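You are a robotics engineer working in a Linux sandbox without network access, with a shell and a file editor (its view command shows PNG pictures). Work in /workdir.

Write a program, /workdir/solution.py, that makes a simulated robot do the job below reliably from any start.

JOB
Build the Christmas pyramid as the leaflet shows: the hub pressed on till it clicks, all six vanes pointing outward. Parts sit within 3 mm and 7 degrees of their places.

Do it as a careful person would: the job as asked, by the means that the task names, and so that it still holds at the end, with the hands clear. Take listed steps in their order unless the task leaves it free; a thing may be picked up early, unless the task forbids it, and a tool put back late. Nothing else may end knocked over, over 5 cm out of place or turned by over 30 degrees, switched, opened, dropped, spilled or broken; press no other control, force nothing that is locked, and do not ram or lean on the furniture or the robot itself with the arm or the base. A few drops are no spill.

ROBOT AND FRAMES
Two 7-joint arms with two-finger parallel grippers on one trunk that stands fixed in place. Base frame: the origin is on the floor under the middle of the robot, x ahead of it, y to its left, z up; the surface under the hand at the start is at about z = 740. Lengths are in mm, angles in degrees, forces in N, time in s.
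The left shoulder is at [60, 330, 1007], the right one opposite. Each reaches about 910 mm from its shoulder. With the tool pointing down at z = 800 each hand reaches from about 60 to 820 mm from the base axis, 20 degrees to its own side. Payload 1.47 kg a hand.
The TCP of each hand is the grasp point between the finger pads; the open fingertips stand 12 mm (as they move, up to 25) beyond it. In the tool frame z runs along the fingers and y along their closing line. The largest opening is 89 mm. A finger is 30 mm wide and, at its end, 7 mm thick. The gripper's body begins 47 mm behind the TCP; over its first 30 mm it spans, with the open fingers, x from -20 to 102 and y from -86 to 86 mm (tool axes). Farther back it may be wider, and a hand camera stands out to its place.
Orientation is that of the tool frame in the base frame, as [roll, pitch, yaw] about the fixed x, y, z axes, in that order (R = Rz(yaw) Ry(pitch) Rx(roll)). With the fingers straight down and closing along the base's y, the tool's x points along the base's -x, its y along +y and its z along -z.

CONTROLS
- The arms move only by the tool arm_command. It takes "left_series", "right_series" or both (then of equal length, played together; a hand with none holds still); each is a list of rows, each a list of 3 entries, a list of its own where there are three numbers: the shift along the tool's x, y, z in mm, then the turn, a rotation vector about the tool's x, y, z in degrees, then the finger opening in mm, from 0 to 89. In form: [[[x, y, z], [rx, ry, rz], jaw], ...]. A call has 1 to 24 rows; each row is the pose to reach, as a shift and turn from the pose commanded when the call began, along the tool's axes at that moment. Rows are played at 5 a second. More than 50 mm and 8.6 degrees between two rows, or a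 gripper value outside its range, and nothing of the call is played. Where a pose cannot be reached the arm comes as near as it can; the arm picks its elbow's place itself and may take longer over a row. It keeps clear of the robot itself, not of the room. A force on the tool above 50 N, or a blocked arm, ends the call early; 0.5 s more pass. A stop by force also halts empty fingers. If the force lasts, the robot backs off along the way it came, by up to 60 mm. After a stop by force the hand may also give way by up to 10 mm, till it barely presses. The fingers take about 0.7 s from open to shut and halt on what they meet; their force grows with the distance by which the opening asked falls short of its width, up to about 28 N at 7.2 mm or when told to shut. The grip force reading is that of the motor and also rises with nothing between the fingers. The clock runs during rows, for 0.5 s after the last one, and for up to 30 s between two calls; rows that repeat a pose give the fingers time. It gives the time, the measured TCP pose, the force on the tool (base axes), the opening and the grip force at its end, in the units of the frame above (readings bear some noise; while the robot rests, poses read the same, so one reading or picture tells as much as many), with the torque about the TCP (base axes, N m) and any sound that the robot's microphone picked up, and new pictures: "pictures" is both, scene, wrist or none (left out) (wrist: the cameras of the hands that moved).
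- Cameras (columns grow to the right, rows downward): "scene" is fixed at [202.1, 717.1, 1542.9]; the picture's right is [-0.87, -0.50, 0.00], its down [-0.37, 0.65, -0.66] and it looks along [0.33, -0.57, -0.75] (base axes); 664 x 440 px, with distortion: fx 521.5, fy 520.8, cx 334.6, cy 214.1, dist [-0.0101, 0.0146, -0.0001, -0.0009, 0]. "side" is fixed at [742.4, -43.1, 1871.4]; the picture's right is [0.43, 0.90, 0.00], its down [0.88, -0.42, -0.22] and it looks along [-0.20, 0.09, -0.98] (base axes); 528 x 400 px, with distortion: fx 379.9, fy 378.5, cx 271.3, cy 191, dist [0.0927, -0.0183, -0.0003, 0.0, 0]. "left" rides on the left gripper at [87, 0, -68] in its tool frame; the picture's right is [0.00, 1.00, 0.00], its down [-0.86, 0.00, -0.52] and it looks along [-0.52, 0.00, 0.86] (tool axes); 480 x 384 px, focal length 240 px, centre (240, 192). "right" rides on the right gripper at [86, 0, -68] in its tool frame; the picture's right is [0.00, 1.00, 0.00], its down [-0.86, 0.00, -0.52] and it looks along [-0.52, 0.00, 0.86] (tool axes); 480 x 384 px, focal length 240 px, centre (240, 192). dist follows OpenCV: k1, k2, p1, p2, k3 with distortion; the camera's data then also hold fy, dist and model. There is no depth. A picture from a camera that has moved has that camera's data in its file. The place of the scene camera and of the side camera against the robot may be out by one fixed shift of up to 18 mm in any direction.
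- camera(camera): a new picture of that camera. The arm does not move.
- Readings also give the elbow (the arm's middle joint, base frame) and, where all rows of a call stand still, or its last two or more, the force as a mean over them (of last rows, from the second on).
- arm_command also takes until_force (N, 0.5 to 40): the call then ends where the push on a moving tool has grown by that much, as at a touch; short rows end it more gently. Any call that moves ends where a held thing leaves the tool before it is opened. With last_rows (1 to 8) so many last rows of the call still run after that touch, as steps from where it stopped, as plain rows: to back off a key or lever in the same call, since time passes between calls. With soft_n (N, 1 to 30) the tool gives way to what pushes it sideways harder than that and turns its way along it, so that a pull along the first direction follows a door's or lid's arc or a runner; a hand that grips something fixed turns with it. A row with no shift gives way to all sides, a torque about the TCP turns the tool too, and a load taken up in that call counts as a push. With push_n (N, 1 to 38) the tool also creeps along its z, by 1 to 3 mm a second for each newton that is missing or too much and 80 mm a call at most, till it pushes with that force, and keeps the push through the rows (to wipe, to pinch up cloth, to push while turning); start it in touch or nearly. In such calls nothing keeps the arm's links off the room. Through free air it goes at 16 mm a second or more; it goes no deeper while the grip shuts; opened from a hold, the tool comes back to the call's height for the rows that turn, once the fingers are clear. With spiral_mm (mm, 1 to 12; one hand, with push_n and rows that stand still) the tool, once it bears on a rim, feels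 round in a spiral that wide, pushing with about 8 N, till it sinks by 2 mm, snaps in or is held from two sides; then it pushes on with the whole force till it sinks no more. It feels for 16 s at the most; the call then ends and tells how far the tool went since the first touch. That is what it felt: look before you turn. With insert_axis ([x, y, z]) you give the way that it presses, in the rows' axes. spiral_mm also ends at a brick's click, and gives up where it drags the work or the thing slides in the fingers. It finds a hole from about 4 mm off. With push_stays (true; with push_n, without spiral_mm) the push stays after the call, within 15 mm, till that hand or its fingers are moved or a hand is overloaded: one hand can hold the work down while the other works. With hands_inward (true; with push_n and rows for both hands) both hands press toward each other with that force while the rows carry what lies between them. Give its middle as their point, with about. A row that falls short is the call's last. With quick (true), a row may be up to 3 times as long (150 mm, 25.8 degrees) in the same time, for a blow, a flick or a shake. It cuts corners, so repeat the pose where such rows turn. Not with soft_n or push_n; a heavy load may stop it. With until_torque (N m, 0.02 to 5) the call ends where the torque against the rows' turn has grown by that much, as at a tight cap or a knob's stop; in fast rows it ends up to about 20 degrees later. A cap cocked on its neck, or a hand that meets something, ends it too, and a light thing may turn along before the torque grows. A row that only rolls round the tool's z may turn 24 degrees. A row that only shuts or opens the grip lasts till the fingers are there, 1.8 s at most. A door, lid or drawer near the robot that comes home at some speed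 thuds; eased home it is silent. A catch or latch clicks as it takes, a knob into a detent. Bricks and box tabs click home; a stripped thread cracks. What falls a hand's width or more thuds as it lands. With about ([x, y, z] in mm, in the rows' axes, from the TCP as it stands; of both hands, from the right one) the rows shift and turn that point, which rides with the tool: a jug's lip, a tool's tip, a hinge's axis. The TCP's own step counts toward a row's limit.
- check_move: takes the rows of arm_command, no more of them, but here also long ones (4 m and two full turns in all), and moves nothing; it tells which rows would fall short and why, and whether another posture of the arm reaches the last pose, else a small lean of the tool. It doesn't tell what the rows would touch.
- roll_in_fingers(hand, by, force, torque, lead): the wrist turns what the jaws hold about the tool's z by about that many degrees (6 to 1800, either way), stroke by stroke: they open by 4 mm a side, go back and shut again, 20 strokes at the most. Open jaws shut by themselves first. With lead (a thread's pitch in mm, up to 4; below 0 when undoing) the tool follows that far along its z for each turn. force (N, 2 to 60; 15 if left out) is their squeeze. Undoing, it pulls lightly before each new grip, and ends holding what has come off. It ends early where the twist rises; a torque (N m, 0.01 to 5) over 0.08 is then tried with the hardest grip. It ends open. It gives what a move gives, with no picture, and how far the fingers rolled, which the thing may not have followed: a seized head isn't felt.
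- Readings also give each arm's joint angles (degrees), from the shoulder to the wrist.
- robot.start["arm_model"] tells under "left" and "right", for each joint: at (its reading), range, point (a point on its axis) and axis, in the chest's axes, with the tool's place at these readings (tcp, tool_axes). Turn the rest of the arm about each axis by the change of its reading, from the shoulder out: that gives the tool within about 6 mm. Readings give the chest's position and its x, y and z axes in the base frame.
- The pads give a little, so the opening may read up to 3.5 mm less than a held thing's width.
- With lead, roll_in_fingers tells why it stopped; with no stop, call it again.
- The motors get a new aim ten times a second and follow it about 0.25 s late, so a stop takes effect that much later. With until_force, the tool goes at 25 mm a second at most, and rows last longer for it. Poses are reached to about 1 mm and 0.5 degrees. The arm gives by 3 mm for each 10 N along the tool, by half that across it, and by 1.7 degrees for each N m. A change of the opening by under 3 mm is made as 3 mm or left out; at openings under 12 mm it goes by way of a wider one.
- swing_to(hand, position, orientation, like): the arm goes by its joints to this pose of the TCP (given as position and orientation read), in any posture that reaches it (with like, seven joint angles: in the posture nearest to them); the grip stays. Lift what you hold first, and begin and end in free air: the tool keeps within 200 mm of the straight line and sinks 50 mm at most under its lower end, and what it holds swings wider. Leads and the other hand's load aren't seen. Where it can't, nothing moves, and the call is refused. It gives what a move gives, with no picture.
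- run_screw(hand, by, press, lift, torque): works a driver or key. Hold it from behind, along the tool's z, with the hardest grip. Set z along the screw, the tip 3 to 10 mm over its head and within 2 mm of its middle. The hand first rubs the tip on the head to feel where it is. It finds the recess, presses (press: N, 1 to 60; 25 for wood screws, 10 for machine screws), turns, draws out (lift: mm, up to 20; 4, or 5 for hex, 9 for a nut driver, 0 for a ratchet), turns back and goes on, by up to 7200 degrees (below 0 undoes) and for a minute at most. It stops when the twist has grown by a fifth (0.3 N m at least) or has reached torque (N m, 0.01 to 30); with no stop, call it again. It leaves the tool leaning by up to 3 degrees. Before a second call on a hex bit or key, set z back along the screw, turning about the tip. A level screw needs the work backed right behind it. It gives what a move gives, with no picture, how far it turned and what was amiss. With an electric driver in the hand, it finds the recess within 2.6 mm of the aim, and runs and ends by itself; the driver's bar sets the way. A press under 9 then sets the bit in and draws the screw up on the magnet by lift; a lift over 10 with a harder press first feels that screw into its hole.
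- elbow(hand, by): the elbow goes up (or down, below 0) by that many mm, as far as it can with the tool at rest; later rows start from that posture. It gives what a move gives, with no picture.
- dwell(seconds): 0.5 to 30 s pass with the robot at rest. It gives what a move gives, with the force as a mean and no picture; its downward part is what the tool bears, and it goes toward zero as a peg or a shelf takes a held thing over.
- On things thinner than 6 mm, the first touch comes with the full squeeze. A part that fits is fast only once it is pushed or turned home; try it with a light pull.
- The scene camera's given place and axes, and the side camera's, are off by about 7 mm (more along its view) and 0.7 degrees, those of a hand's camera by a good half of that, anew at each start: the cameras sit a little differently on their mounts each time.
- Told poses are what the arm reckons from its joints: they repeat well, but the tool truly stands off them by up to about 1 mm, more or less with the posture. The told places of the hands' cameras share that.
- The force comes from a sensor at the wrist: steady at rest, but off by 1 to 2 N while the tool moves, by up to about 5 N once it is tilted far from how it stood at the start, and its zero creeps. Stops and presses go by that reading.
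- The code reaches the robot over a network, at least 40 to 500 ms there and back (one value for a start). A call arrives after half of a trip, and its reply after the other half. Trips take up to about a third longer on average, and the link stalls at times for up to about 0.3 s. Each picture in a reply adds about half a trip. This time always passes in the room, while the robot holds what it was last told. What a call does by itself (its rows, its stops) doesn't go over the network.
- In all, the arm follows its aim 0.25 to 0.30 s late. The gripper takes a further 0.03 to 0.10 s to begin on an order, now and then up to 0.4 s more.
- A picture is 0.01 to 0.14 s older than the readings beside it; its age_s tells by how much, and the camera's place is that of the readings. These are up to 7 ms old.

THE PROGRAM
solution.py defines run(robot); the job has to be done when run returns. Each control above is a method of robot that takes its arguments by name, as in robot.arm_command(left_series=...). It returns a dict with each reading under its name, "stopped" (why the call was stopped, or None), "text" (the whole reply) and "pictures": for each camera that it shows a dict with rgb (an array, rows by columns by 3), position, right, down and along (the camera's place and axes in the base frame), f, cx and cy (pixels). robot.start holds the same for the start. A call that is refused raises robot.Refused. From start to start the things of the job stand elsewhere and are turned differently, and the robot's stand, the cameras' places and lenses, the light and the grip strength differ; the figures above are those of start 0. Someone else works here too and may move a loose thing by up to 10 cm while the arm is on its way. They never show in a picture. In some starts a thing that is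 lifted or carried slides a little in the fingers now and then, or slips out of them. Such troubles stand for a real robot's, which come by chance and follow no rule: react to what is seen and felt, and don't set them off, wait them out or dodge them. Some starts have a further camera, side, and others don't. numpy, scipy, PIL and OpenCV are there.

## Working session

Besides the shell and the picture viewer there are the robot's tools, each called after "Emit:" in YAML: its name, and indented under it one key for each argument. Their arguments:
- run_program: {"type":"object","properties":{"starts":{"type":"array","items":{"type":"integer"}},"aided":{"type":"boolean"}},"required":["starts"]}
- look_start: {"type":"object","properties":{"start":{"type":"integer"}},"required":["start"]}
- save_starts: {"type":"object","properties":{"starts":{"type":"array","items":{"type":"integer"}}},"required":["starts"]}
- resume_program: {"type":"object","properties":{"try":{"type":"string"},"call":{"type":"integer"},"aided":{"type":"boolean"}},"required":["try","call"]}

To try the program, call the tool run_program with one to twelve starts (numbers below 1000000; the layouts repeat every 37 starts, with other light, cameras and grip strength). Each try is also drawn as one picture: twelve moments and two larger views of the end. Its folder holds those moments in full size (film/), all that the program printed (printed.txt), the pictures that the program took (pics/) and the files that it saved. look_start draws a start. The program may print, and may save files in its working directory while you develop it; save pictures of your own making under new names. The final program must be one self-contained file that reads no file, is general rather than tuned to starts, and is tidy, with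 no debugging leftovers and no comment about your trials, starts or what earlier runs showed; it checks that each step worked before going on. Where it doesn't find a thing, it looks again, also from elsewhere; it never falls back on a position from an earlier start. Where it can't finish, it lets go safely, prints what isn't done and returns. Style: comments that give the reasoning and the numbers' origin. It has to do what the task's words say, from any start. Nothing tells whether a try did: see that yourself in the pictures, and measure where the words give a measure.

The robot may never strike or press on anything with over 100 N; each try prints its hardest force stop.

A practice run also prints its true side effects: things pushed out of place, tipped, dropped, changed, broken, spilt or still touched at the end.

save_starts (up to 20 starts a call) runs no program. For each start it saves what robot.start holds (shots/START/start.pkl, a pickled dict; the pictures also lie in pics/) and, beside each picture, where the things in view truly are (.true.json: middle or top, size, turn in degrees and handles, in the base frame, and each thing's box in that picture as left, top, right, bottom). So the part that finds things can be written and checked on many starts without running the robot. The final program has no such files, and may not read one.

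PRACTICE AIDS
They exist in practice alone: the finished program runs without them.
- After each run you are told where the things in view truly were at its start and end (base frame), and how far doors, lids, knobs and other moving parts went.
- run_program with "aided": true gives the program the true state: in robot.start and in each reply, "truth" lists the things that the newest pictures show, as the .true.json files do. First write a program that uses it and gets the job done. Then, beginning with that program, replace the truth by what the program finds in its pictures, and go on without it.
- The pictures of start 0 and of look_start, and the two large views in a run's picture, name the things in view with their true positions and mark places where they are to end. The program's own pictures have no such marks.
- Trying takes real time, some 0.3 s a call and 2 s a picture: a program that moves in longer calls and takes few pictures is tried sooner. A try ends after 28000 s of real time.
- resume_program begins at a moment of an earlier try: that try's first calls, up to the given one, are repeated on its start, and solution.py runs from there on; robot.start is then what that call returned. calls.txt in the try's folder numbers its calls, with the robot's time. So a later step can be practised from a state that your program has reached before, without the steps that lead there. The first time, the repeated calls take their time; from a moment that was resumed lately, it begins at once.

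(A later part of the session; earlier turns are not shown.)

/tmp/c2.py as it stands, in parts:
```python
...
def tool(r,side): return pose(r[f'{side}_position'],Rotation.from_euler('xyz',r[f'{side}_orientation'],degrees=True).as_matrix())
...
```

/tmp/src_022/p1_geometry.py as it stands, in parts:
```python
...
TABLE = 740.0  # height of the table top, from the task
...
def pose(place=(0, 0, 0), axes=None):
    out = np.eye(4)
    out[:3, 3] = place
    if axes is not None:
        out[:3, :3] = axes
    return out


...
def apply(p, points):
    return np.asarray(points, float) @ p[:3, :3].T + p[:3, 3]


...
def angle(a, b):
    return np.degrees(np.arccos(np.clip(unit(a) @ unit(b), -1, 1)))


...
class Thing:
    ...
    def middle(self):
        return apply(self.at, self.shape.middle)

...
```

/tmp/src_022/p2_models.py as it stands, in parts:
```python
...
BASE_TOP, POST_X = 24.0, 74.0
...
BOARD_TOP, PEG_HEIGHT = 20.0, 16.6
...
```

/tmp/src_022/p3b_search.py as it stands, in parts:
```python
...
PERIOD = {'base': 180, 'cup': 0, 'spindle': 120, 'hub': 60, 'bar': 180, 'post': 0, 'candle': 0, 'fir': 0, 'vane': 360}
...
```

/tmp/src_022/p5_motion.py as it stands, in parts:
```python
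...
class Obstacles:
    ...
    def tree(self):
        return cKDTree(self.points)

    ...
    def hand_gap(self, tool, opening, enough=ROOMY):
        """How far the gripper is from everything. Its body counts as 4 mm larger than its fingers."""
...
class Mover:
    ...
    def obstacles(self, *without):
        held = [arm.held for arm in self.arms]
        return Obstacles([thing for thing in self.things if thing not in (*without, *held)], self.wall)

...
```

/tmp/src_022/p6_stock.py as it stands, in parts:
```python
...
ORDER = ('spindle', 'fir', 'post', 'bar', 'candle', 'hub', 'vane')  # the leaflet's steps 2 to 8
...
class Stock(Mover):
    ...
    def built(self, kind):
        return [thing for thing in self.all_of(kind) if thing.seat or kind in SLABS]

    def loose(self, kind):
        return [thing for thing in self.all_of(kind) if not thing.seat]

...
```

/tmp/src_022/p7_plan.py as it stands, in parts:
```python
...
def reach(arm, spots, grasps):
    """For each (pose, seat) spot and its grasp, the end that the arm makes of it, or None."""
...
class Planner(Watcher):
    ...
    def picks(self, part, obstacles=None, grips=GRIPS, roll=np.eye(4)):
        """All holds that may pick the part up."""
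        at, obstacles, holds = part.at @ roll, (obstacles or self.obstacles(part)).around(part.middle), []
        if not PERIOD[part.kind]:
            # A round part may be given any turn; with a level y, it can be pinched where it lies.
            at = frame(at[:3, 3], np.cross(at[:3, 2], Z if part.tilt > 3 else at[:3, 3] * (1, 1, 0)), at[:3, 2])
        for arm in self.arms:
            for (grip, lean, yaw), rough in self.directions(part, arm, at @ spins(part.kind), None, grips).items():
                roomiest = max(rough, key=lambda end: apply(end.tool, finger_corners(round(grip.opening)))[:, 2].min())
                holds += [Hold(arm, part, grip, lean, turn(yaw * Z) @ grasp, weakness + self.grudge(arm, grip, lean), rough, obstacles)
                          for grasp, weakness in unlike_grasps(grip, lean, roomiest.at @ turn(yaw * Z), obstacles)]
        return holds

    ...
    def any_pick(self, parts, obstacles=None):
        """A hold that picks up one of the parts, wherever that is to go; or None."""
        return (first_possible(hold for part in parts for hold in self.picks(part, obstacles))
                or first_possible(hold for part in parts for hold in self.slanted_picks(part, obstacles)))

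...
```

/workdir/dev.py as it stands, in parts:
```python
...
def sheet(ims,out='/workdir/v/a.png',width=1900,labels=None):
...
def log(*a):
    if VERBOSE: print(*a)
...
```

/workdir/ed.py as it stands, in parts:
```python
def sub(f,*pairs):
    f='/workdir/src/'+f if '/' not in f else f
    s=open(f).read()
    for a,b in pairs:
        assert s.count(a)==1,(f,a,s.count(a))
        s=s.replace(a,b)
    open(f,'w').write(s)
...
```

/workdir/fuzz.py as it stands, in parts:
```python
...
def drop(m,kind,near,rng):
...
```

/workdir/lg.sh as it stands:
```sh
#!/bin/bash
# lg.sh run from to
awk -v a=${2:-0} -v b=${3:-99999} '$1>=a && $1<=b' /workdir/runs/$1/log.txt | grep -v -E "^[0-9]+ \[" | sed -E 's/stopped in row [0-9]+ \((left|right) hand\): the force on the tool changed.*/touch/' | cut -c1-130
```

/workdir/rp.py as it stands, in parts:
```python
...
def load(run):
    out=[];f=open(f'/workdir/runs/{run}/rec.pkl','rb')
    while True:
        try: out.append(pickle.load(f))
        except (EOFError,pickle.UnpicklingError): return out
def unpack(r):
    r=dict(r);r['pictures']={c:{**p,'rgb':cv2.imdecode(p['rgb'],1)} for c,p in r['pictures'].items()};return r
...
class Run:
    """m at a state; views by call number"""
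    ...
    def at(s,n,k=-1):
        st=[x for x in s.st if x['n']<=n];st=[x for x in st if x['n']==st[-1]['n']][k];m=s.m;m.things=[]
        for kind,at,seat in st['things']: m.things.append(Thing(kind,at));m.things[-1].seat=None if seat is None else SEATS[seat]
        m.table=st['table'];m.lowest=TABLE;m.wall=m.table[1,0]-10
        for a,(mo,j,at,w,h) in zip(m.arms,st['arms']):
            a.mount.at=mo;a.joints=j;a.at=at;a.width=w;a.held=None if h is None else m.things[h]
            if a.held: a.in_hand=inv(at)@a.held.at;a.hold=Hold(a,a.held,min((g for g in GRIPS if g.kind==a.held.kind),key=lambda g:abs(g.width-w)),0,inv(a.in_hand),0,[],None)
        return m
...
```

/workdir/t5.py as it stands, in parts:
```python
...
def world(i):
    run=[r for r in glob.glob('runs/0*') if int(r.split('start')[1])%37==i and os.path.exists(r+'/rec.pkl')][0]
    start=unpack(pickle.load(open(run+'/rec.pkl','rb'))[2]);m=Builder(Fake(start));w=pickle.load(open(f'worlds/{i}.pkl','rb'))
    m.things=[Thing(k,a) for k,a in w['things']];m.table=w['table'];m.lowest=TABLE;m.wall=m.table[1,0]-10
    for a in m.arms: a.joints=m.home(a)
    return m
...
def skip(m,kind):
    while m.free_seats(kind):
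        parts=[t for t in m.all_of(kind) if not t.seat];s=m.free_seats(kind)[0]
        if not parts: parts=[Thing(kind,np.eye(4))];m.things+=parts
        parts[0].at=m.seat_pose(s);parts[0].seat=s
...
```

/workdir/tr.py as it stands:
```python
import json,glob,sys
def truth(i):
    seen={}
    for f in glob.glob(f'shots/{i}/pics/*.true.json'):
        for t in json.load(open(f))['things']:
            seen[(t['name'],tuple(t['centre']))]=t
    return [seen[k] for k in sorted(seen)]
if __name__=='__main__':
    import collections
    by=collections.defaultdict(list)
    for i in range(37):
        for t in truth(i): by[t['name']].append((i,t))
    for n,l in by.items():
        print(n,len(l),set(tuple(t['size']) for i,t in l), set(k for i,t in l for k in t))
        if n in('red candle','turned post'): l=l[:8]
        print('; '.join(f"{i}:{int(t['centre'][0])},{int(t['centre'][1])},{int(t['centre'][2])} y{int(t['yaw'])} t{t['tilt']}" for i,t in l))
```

```bash
cd /workdir; cat /tmp/f1.txt /tmp/f2.txt | cut -c1-75; grep -c DROP runs/022_*/log.txt | cut -d: -f2 | paste -sd+ | bc; n=$(grep "DROP candle" runs/022_start89/log.txt | cut -d' ' -f1); ./lg.sh 022_start89 $n 9999 | grep -v -E "refind|rotor|work|line_up|lower|host|peeks|reach_in|pinch|held m|deliver" | head -50 | cut -c1-110
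```

```text
0 L0 False ['fir', 'candle', 'hub', 'vane'] t 1798 cpu 3145   lay_down at [
1 L1 False ['candle', 'hub', 'vane'] t 1893 cpu 217 rescue vane rw9l-50t37(
20 L21 False ['candle', 'hub', 'vane'] t 2546 cpu 394 !fir moved|+fir[466 3
FAKE: unreachable right [394.39  53.01 902.24]
21 L22 False ['candle', 'vane'] t 2774 cpu 1460 !fingers met something on t
22 L23 True [] t 1790 cpu 305 drag [-25.   0.   0.] rw20l30t30(0.3,1.2)|!ho
Traceback (most recent call last):
  File "/workdir/fuzz.py", line 58, in one
    try: done=m.build();m.finish()
              ~~~~~~~^^
  File "/workdir/_all.py", line 3090, in build
    if self.step():
       ~~~~~~~~~^^
  File "/workdir/fuzz.py", line 44, in <lambda>
    old=getattr(m,name);setattr(m,name,lambda *a,**k:f(*a,**k) if rng.rando
                                                                           
  File "/workdir/_all.py", line 3077, in step
    self.fetch(kind)
    ~~~~~~~~~~^^^^^^
  File "/workdir/_all.py", line 2983, in fetch
    hold = None if parts[0].creeps else self.rescue()
                                        ~~~~~~~~~~~^^
  File "/workdir/_all.py", line 2322, in rescue
    hold = None if part.stays_free else self.any_pick([part])
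                                        ~~~~~~~~~~~~~^^^^^^^^
  File "/workdir/_all.py", line 2187, in any_pick
    return (first_possible(hold for part in parts for hold in self.picks(pa
            ~~~~~~~~~~~~~~^^^^^^^^^^^^^^^^^^^^^^^^^^^^^^^^^^^^^^^^^^^^^^^^^
  File "/workdir/_all.py", line 2116, in first_possible
    return next((hold for hold in sorted(holds, key=lambda hold: hold.weakn
  File "/workdir/_all.py", line 2116, in <genexpr>
    return next((hold for hold in sorted(holds, key=lambda hold: hold.weakn
                                                                           
  File "/workdir/_all.py", line 2055, in end
    end.cost += self.tightness(end)
                ~~~~~~~~~~~~~~^^^^^
  File "/workdir/_all.py", line 2078, in tightness
    end.hopeless = least < -9 or obstacles.ball_gaps(chain.balls(end.joints
                                 ~~~~~~~~~~~~~~~~~~~^^^^^^^^^^^^^^^^^^^^^^^
  File "/workdir/_all.py", line 1192, in ball_gaps
    near = self.tree.query(balls[..., :3], distance_upper_bound=balls[..., 
           ^^^^^^^^^
  File "/workdir/_all.py", line 1165, in tree
    return cKDTree(self.points)
  File "scipy/spatial/_ckdtree.pyx", line 560, in scipy.spatial._ckdtree.cK
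ValueError: data must be finite, check for nan or inf values
23 L25 CRASH ['spindle', 'fir', 'post', 'bar', 'candle', 'hub', 'vane'] t 1
Traceback (most recent call last):
  File "/workdir/fuzz.py", line 58, in one
    try: done=m.build();m.finish()
              ~~~~~~~^^
  File "/workdir/_all.py", line 3090, in build
    if self.step():
       ~~~~~~~~~^^
  File "/workdir/fuzz.py", line 44, in <lambda>
    old=getattr(m,name);setattr(m,name,lambda *a,**k:f(*a,**k) if rng.rando
                                                                           
  File "/workdir/_all.py", line 3077, in step
    self.fetch(kind)
    ~~~~~~~~~~^^^^^^
  File "/workdir/_all.py", line 2995, in fetch
    self.nudge(parts[self.searches % len(parts)])
    ~~~~~~~~~~^^^^^^^^^^^^^^^^^^^^^^^^^^^^^^^^^^^
  File "/workdir/_all.py", line 2699, in nudge
    for shift in self.strokes(part)[:25]:
                 ~~~~~~~~~~~~^^^^^^
  File "/workdir/_all.py", line 2355, in strokes
    least = min(others.load_gap(part, pose(4 * Z) @ part.at), 2) - 1
                ~~~~~~~~~~~~~~~^^^^^^^^^^^^^^^^^^^^^^^^^^^^^
  File "/workdir/_all.py", line 1197, in load_gap
    return min(self.tree.query(points, distance_upper_bound=ROOMY)[0].min()
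               ~~~~~~~~~~~~~~~^^^^^^^^^^^^^^^^^^^^^^^^^^^^^^^^^^^^
  File "scipy/spatial/_ckdtree.pyx", line 794, in scipy.spatial._ckdtree.cK
ValueError: 'x' must be finite, check for nan or inf values
24 L30 CRASH ['spindle', 'fir', 'post', 'bar', 'candle', 'hub', 'vane'] t 1
FAKE: unreachable right [ 868.74 -249.6  1139.69]
25 L31 True [] t 2084 cpu 898 !left arm was stopped on its way: force|drag 
26 L32 True [] t 2142 cpu 376 !fir knocked|+fir[671 -29 775]|nudge fir righ
27 L33 True [] t 2138 cpu 367 slid*4|!fir knocked|+fir[596 -26 775]|!left a
553 DROP candle [601. 343. 827.]
557 MISHAP the left arm was stopped on its way: the held thing left the tool
557 search ['candle'] [601.22 343.77 827.5 ]
571 found; missing []
571 candle t=962 cpu 165 2.1 lw14l0t0(0.1,0.1)-lw14l0t0(0.1,1.9) [494. 394. 780.] tilt 0
575 confirm candle merit 0.81 moved 1.4
579 confirm candle merit 0.74 moved 0.3
622 seated merit 0.79 [-0.5 -0.3 -0.8] [-0.6 0.1 0. ]
622 candle t=1040 cpu 172 2.7 rw14l-60t60(0.0,1.0)-rw14l-60t60(0.0,1.6) [492. 273. 780.] tilt 0
632 confirm candle merit 0.81 moved 2.8
638 confirm candle merit 0.83 moved 1.3
679 seated merit 0.89 [ 0.1 0.2 -0.1] [-0. 0.1 0. ]
679 candle t=1124 cpu 178 0.7 lw14l-15t15(0.1,0.2)-lw14l-15t15(0.1,0.5) [493. 333. 781.] tilt 0
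684 confirm candle merit 0.81 moved 1.3
688 confirm candle merit 0.79 moved 0.8
729 seated merit 0.85 [ 0.3 -0. -0.4] [ 0. -0.1 -0. ]
729 candle t=1191 cpu 180 no plan
729 nudge candle left [-26. 97. 0.] tilt 0 [622. 383. 766.]
734 confirm candle merit 0.79 moved 2.7
739 pushed [-27. 96. 1.] [ 0.3 0.5 -0.1]
741 search ['candle'] [594.21 479.69 767.13]
755 found; missing []
755 candle t=1241 cpu 184 no plan
755 nudge candle left [87. 50. 0.] tilt 22 [617. 417. 766.]
759 confirm candle merit 0.00 moved 0.6
759 MISHAP the candle is not where it was
759 search ['candle'] [616.87 417.22 765.68]
774 found; missing []
774 candle t=1277 cpu 190 no plan
774 nudge candle left [ 9. -34. 0.] tilt 0 [577. 357. 766.]
778 confirm candle merit 0.63 moved 0.6
782 pushed [ 9. -34. 0.] [ 0. 0.4 -0.3]
784 search ['candle'] [586.34 323.12 766.55]
798 found; missing []
798 candle t=1322 cpu 194 no plan
798 nudge candle left [-18. -30. 0.] tilt 0 [574. 344. 766.]
802 confirm candle merit 0.84 moved 1.6
806 pushed [-17. -31. 2.] [0.3 1.2 2.8]
808 search ['candle'] [556.39 313.32 767.79]
822 found; missing []
822 candle t=1365 cpu 198 no plan
822 nudge candle left [-26. -97. 0.] tilt 0 [561. 328. 766.]
826 confirm candle merit 0.88 moved 1.5
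830 ! l touch
830 pushed [-10. -38. 3.] [0.1 1.1 1.7]
832 search ['candle'] [550.93 289.83 768.77]
846 found; missing []
846 candle t=1411 cpu 201 no plan
846 nudge candle left [ -0. -100. 0.] tilt 0 [551. 301. 766.]
850 confirm candle merit 0.89 moved 1.4bash: bc: command not found
```

```bash
cd /workdir && export OMP_NUM_THREADS=1 OPENBLAS_NUM_THREADS=1 && pkill -f fuzz.py; sed -n 1,94p src/p7_plan.py | sed -n '6,42p;61,94p'; cat > a.py <<'E'
from t5 import *
R=Run('022_start89')
for n in (729,798,846):
    m=R.at(n);part=m.loose('candle')[0];P=m.picks(part);print(n,part.middle,'tilt %.1f'%part.tilt,apply(part.at,part.shape.points)[:,2].min(),len(P),sum(bool(h.end) for h in P))
    O=m.obstacles(part)
    for h in sorted(P,key=lambda h:h.weakness+h.least)[:5]:
        e=reach(h.arm,[(e.at,None) for e in h.rough],h.grasp);print('  ',h.arm.side,h.lean,'%.2f'%h.weakness,[(round(O.hand_gap(x.tool,h.grip.opening),1),round(angle(x.tool[:3,2],-Z))) for x in e if x][:6])
E
python a.py
```

```text
BACK = 50.0  # the open fingers start this far from a grasp, and end this far from a seat
HOVER = 8.0  # height of a part's foot over the mouth of its hole while both are measured
STAND_OFF = 130.0  # from there the two hands approach each other in a straight line
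HANDOVER_COST = 1.5
LEAST_GAP = 1.3  # between a finger and anything that it is not to touch


class Grip:
    """A way to pinch a part: across its `width` along `closing`, with the pads over `patch`.

    The patch's points lie in the middle plane. Pads that cover `enough` of them hold firmly.
    The fingers come with `play` mm to spare.
    """

    def __init__(self, kind, closing, width, patch, enough, cost=0.0, play=12.0, leans=range(-90, 91, 15)):
        self.kind, self.closing, self.width = kind, closing, width
        self.patch, self.enough, self.cost = patch, enough, cost
        self.round = kind not in ('bar', 'vane')
        self.coarse = kind != 'vane' or width < 5  # only a vane's stem has to be met to the millimetre
        self.opening, self.release = width + play, max(width + 8, 12.5)  # under 12 mm the jaws overshoot
        self.leans = range(-180, 180, 10) if kind == 'vane' else leans
        self.yaws = range(0, PERIOD[kind], 15) if self.round and PERIOD[kind] else (0,)


def along_axis(low, high):
    return np.outer(np.arange(low + 0.5, high), Z)


def lattice(*spans, step=1.0):
    return box(*(np.arange(low + step / 2, high, step) if high > low else (low,) for low, high in spans))


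def blade_patch(along=(5, 76), across=(-15, 15)):
    points = lattice(along, across, (0, 0), step=3.0)
    return apply(BLADE, points[np.abs(points[:, 1]) < 5.3 + points[:, 0] * 0.165])




def off_finger(points, x, tip, half_x, length, rounding):
    """Distances of points from a finger's face (below 0 on it), for finger places (x, tip) in rows."""
    dx = np.abs(points[:, 0] - x[:, None]) - half_x + rounding
    dz = np.abs(points[:, 2] - tip[:, None] + length / 2) - length / 2 + rounding
    return np.hypot(np.maximum(dx, 0), np.maximum(dz, 0)) + np.minimum(np.maximum(dx, dz), 0) - rounding


@lru_cache(maxsize=None)
def pad_places(grip, lean):
    """Tool poses in the part's frame that pinch it from one direction, and their costs, the best first."""
    down = np.cross(grip.closing, np.cross(grip.closing, Z))
    tool = frame(grip.patch.mean(0), grip.closing, apply(turn(lean * grip.closing), down))
    patch, skin = apply(inv(tool), grip.patch), apply(inv(tool), SHAPES[grip.kind].skin)
    (x0, _, z0), (x1, _, z1) = patch.min(0), patch.max(0)
    x, _, tip = lattice((x0 - 12, x1 + 12), (0, 0), (z0 + 3, z1 + 20), step=1.0 + grip.coarse).T
    # Round things squirt out of the pads' edge, so they count only from some way in.
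    inside = -off_finger(patch, x, tip - 1.4, 14.6, 37, 2.4)
    covered = ramp(inside, 2, 6) if grip.round else ramp(inside, -0.5, 1.5)
    hold = np.minimum(covered.sum(1) / grip.enough, 1)
    x, tip, covered, hold = (values[hold > 0.35] for values in (x, tip, covered, hold))
    wider = skin[(np.abs(skin[:, 1]) > grip.width / 2 + 0.4) & (np.abs(skin[:, 1]) < grip.opening / 2 + 8)]
    clear = off_finger(wider, x, tip, 16.2, 60, 4.5).min(1, initial=ROOMY)
    centre = covered @ patch / covered.sum(1, keepdims=True)
    # A push on the part's foot twists it out of the pads the more, the farther they are off its axis.
    lever = norm(apply(tool, centre)[:, :2])
    cost = (grip.cost + 4 * (1 - hold) ** 2 + 1.2 * ramp(clear, 4.5, LEAST_GAP) + 0.015 * lever
            + 0.015 * np.hypot(centre[:, 0] - x, tip - centre[:, 2] - 11))
    order = [k for k in np.argsort(cost) if clear[k] > LEAST_GAP]
    tools = np.tile(tool, (len(order), 1, 1))
    tools[:, :3, 3] = apply(tool, np.c_[x, 0 * x, tip - fingertip(grip.width)][order])
    return tools, cost[order]

729 [621.57 383.43 765.91] tilt 90.3 758.971058587404 0 0
798 [573.67 344.21 766.18] tilt 90.1 759.3509619000141 0 0
846 [551.03 300.82 766.08] tilt 90.2 759.1931950785688 0 0
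```

```bash
cd /workdir && export OMP_NUM_THREADS=1 OPENBLAS_NUM_THREADS=1 && grep -n "BOARD_TOP *[,=]\|BASE_TOP *[,=].*=\|^BASE_TOP\|^TABLE" src/*.py | head -5; cat > e8.py <<'E'
from ed import *
sub('p7_plan.py',
("""        self.coarse = kind != 'vane' or width < 5  # only a vane's stem has to be met to the millimetre
""","""        self.coarse = not 5 < width < 15  # a candle and a vane's stem have to be met to the millimetre
"""),
("""        if not PERIOD[part.kind]:
            # A round part""","""        for sunk in TABLE + np.array((0, BOARD_TOP, BASE_TOP)) - apply(part.at, part.shape.points)[:, 2].min():
            if 0 < sunk < 2.3 and part.tilt > 45:
                at = pose(sunk * Z) @ at  # it is measured as lower than what it lies on
        if not PERIOD[part.kind]:
            # A round part"""))
E
python e8.py; cat > q15.py <<'E'
"""how often a dropped part can be gripped"""
from fuzz import *
rng=np.random.default_rng(1);L=[0,2,4,5,6,7,8,10,11,12,13,14]
for kind in sys.argv[1:]:
    out=[]
    for k in range(16):
        m=world(L[k%len(L)])
        for kk in ORDER[:ORDER.index(kind)]: skip(m,kk)
        old=m.loose(kind)[0];m.things.remove(old);t=drop(m,kind,(old.middle*2+m.built('base')[0].middle)/3,rng);t.at=pose(rng.normal()*.7*Z)@t.at;m.things.append(t);t0=time.time()
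        h=m.any_pick([t]);O=m.obstacles(t);room=O.tree.query(t.middle+25*Z)[0]
        out.append('%s(z%d r%d %.0fs)'%('ok' if h else 'NO',t.middle[2]-740,room,time.time()-t0))
    print(kind,*out,flush=True)
E
(python q15.py candle fir post > /tmp/s1.txt 2>&1 &); timeout 400 python q15.py spindle hub bar vane > /tmp/s2.txt 2>&1; sleep 10; cat /tmp/s1.txt /tmp/s2.txt
```

```text
src/p1_geometry.py:7:TABLE = 740.0  # height of the table top, from the task
src/p2_models.py:3:BASE_TOP, POST_X = 24.0, 74.0
src/p2_models.py:7:BOARD_TOP, PEG_HEIGHT = 20.0, 16.6
src/p6_stock.py:7:TABLE_DEPTH = 690.0  # from the wall to the near edge, as measured; only used to aim the cameras
candle ok(z25 r30 0s) ok(z27 r32 0s) ok(z6 r40 0s) ok(z24 r30 0s) ok(z25 r31 0s) ok(z6 r42 0s) ok(z26 r31 0s) ok(z25 r30 0s) ok(z25 r30 0s) NO(z6 r22 0s) ok(z26 r31 0s) ok(z26 r31 0s) ok(z7 r113 0s) ok(z26 r31 0s) NO(z30 r15 0s) NO(z30 r12 0s)
fir ok(z10 r37 0s) ok(z11 r48 0s) NO(z10 r22 0s) NO(z30 r27 0s) ok(z10 r47 0s) NO(z31 r5 0s) NO(z11 r33 0s) ok(z10 r37 0s) ok(z29 r34 0s) NO(z33 r23 0s) NO(z10 r30 1s) ok(z10 r70 0s) NO(z34 r23 0s) ok(z9 r40 0s) ok(z30 r35 0s) NO(z11 r26 0s)
post ok(z10 r24 0s) ok(z30 r35 0s) ok(z29 r34 0s) NO(z10 r30 0s) ok(z10 r56 0s) ok(z9 r41 0s) ok(z31 r36 0s) ok(z30 r35 0s) ok(z30 r35 0s) ok(z31 r36 0s) ok(z11 r41 0s) ok(z10 r48 0s) ok(z11 r45 0s) NO(z30 r35 1s) ok(z30 r5 0s) ok(z29 r35 0s)
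spindle ok(z49 r54 0s) NO(z50 r10 2s) ok(z29 r62 0s) NO(z50 r10 0s) NO(z49 r14 1s) NO(z49 r17 0s) ok(z30 r79 0s) NO(z29 r96 0s) ok(z49 r3 0s) ok(z49 r52 0s) NO(z49 r19 1s) ok(z30 r41 0s) ok(z48 r27 0s) ok(z50 r4 1s) NO(z49 r25 1s) NO(z48 r3 0s)
hub ok(z22 r45 0s) ok(z22 r45 0s) ok(z22 r86 0s) ok(z22 r50 0s) ok(z22 r60 0s) ok(z23 r62 0s) ok(z23 r41 0s) ok(z21 r86 0s) ok(z22 r40 1s) ok(z42 r47 0s) ok(z23 r68 0s) ok(z22 r47 0s) ok(z22 r62 0s) ok(z21 r96 0s) ok(z52 r57 0s) ok(z23 r62 0s)
bar ok(z8 r76 0s) NO(z14 r80 0s) ok(z8 r57 0s) NO(z12 r44 0s) NO(z14 r137 0s) NO(z12 r57 0s) ok(z8 r62 0s) ok(z8 r83 0s) NO(z14 r82 0s) NO(z13 r35 0s) ok(z6 r64 0s) NO(z7 r30 0s) NO(z14 r56 0s) ok(z8 r117 0s) ok(z8 r63 0s) NO(z14 r94 0s)
vane ok(z29 r34 5s) ok(z9 r49 0s) ok(z9 r60 0s) ok(z31 r36 0s) ok(z30 r36 0s) ok(z30 r35 0s) ok(z9 r106 0s) ok(z30 r35 0s) ok(z10 r67 0s) ok(z10 r40 0s) ok(z30 r35 0s) ok(z9 r60 0s) ok(z29 r34 0s) ok(z9 r25 0s) ok(z10 r15 0s) ok(z30 r35 0s)
```

```bash
cd /workdir && export OMP_NUM_THREADS=1 OPENBLAS_NUM_THREADS=1 && grep -E "DROP|MISHAP|post t=|confirm post|found;" runs/022_start83/log.txt | head -14 | cut -c1-120; grep -E "DROP|MISHAP|t=.*cpu|nudge" runs/022_start74/log.txt | sed -n '/DROP bar/,$p' | grep -v "candle t=" | head -22 | cut -c1-120; cat > a.py <<'E'
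from rp import *
ims=[];L=[]
for run,first,cnt in (('022_start83',int([l for l in open('runs/022_start83/log.txt') if 'DROP post' in l][0].split()[0]),4),('022_start74',1500,4)):
    rec=load(run)
    for n in [n for n in range(first,len(rec)) if rec[n][0]=='camera'][:cnt]:
        ims.append(unpack(rec[n][2])['pictures'][rec[n][1]['camera']]['rgb'][...,::-1].copy());L.append(n)
sheet(ims,labels=L,width=1940)
E
python a.py
```

```text
56 DROP spindle [598. 463. 948.]
60 MISHAP the left arm was stopped on its way: the held thing left the tool
74 found; missing []
263 post t=440 cpu 131 0.7 lw21l-15t15(0.0,0.1)-lw21l-15t15(0.0,0.6) [546. 410. 822.] tilt 0
268 confirm post merit 0.88 moved 1.9
272 confirm post merit 0.73 moved 1.3
286 DROP post [562. 412. 968.]
290 MISHAP the left arm was stopped on its way: the held thing left the tool
343 found; missing ['post']
343 post t=562 cpu 153 1.5 lw21l-45t45(0.0,0.4)-lw21l-45t45(0.0,1.1) [556. 351. 822.] tilt 0
347 confirm post merit 0.87 moved 2.2
351 confirm post merit 0.87 moved 1.1
447 found; missing []
447 post t=704 cpu 164 1.4 lw18l-60t30(0.3,0.3)-lw18l-60t60(0.3,0.8) [436. 364. 962.] tilt 87
497 DROP bar [448. 135. 869.]
501 MISHAP the right arm was stopped on its way: the held thing left the tool
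516 bar t=811 cpu 206 1.6 rw28l15t15(0.4,0.7)-rw28l15t15(0.4,0.5) [447. 135. 747.] tilt 2
794 hub t=1161 cpu 230 0.5 lw64l0t0(0.0,0.1)-lw64l0t0(0.0,0.4) [ 406. -222. 763.] tilt 0
856 vane t=1245 cpu 237 1.7 lw9l10t52(0.2,0.5)-lw9l10t10(0.2,0.9) [ 585. -360. 761.] tilt 42
881 DROP vane [707. -94. 930.]
885 MISHAP the left arm was stopped on its way: the held thing left the tool
899 vane t=1310 cpu 245 2.5 rw9l-30t13(0.1,0.5)-rw9l-30t30(0.1,1.9) [ 635. -111. 761.] tilt 43
952 vane t=1383 cpu 252 3.7 lw9l-90t7(0.4,0.7)-lw9l-90t90(0.4,2.6) [ 425. -116. 750.] tilt 87
997 vane t=1444 cpu 266 4.2 rw2l-170t39(1.2,0.3)=>lw9l0t0(0.2,1.0) [368. -42. 750.] tilt 86
1080 vane t=1563 cpu 279 3.0 rw9l-20t66(0.6,1.0)-rw9l-20t20(0.6,1.3) [ 469. -398. 751.] tilt 85
1123 vane t=1620 cpu 288 4.3 rw2l-180t40(1.3,0.4)=>lw9l0t0(0.2,1.0) [ 831. -194. 752.] tilt 85
1210 vane t=1735 cpu 300 no plan
1210 nudge vane right [18. 30. 0.] tilt 22 [714. 11. 750.]
1239 vane t=1786 cpu 311 no plan
1239 nudge vane right [ 9. 34. 0.] tilt 22 [719. 22. 749.]
1265 vane t=1837 cpu 325 no plan
1265 nudge vane right [ 9. 34. 0.] tilt 45 [731. 23. 750.]
1294 vane t=1888 cpu 335 no plan
1294 nudge vane right [ 0. 60. 0.] tilt 45 [742. 42. 750.]
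1320 vane t=1930 cpu 345 no plan
1320 nudge vane right [ 0. 35. 0.] tilt 45 [741. 51. 750.]
```

View /workdir/v/a.png

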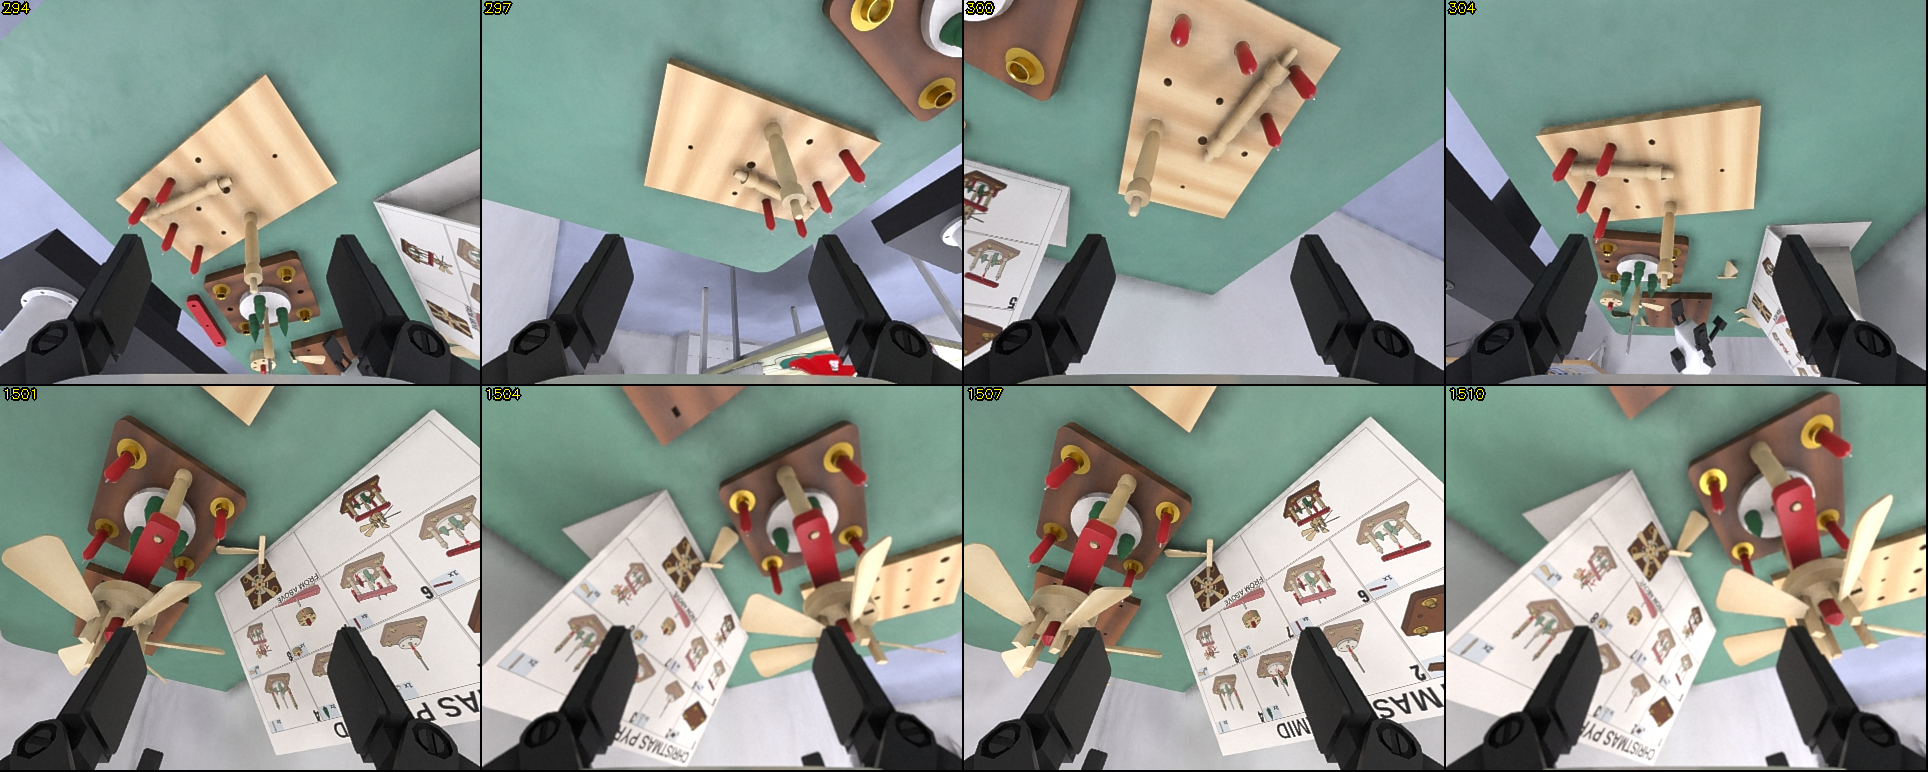

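```bash
cd /workdir && sed -n '1,100p' src/p3b_search.py | sed -n '/^def level_grid/,/^def find_table/p'; sed -n '/^def evidence/,/^def [a-z_]*(/p' src/p3b_search.py src/p3_vision.py; grep -n "light board" src/p2_models.py; grep -n "'post'" -A4 src/p2_models.py | head -12; sed -n '/^class Thing/,$p' src/p1_geometry.py
```

```text
def level_grid(bounds, step, z):
    (x0, y0), (x1, y1) = bounds
    return np.stack(np.broadcast_arrays(*np.ix_(np.arange(x0, x1, step), np.arange(y0, y1, step)), z), -1)


def find_table(views):
def evidence(view, colour, things=()):
    """+1 where the colour shows, -1 where it doesn't, 0 where something known accounts for the pixel."""
    known = [piece for thing in things for piece, own in zip(thing.pieces(), thing.shape.colours)
             if thing.kind not in SLABS or own in (colour, WHITE, BRASS)]
    out = view.colour(colour) / np.float32(127.5) - 1
    out[view.screened | view.mask(known, 3)] = 0
    return out


def from_above(views, maps, grid):
47:    'light board': Shape([(box((-140, 140), (-90, 90), (0, BOARD_TOP)), WOOD)]),
53:# Where the light board holds the posts, and the dark board the vanes, with the depths of those holes.
55:SLABS = ('base', 'light board', 'dark board', 'leaflet')
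33:    'post': Shape([(lathe((4.8, 0), (6, 1.5), (6, 17.1)), WOOD),
34-                   (lathe((10.6, 17.1), (10.6, 31), (7, 38)), WOOD),
35-                   (lathe((7, 38), (8.9, 45), (8.9, 110.6), (7, 117.6)), WOOD),
36-                   (lathe((7, 117.6), (10.6, 124.5), (10.6, 137.8)), WOOD),
37-                   (lathe((4, 137.8), (4, 153), (2.8, 154.4)), WOOD)]),
class Thing:
    """A thing on the table, where it is believed to be, and the views that showed it there."""

    def __init__(self, kind, at, views=()):
        self.kind, self.shape, self.at = kind, SHAPES[kind], at
        self.views = list(views)
        self.seat = None  # set once it is built in
        self.square = False  # whether it is known to stand flat on its shoulder in that seat
        self.fast = kind != 'hub'  # whether it holds once it is in its seat; the hub has to click first
        self.close = False  # whether it has been measured from close by
        self.stays_free = False  # whether it is known that the growing pyramid will not shut it in

    @property
    def middle(self):
        return apply(self.at, self.shape.middle)

    @property
    def tilt(self):
        return angle(self.at[:3, 2], Z)

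    @property
    def creeps(self):
        """A spindle that has tipped onto its platter's rim creeps the way that it leans, till it meets something."""
        return self.kind == 'spindle' and 12 < self.tilt < 40

    def pieces(self):
        return [apply(self.at, corners) for corners in self.shape.corners]
```

```bash
cd /workdir; ls; ls src; wc -l src/*.py; cat mk.sh; cat ed.py; ls runs | tail -15
```

```text
__pycache__
_all.py
a.py
a2.py
cal.py
cal2.py
calib.pkl
calib2.pkl
calib3.pkl
data.py
dev.py
e1.py
e2.py
e3.py
e4.py
e5.py
e6.py
e7.py
e8.py
ed.py
fake.py
fing.py
fuzz.py
kin0.py
lg.sh
lib0.py
mk.sh
mont.py
od.py
ov.sh
pics
q1.py
q10.py
q11.py
q12.py
q13.py
q14.py
q15.py
q2.py
q3.py
q4.py
q5.py
q6.py
q7.py
q8.py
q9.py
raw.py
rec.py
rect.py
redo.py
rp.py
runs
shots
smoke.py
solution.py
src
start0
sw.py
t1.py
t2.py
t3.py
t4.py
t5.py
t6.py
top.py
tr.py
tune.py
v
worlds
x_drop.py
x_meet.py
x_orbit.py
x_survey.py
x_swing.py
p0_head.py
p1_geometry.py
p2_models.py
p3_vision.py
p3b_search.py
p4_arm.py
p5_motion.py
p6_stock.py
p7_plan.py
p8_skills.py
    20 src/p0_head.py
   214 src/p1_geometry.py
   121 src/p2_models.py
   301 src/p3_vision.py
   265 src/p3b_search.py
   223 src/p4_arm.py
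   314 src/p5_motion.py
   404 src/p6_stock.py
   567 src/p7_plan.py
   697 src/p8_skills.py
  3126 total
#!/bin/bash
# usage: mk.sh [extra.py ...]  -> solution.py with the recorder
cd /workdir; cat src/p*.py "$@" rec.py > solution.py; python -m py_compile solution.py
def sub(f,*pairs):
    f='/workdir/src/'+f if '/' not in f else f
    s=open(f).read()
    for a,b in pairs:
        assert s.count(a)==1,(f,a,s.count(a))
        s=s.replace(a,b)
    open(f,'w').write(s)
def span(f,a,b,new):
    """replaces from the start of a to the start of b (or the end)"""
    f='/workdir/src/'+f;s=open(f).read();assert s.count(a)==1,(a,s.count(a));i=s.index(a);j=s.index(b,i+1) if b else len(s)
    open(f,'w').write(s[:i]+new+s[j:])
021_start86
021_start87
021_start88
022_start74
022_start78
022_start79
022_start81
022_start83
022_start89
022_start91
022_start93
022_start94
022_start95
022_start97
022_start98
```

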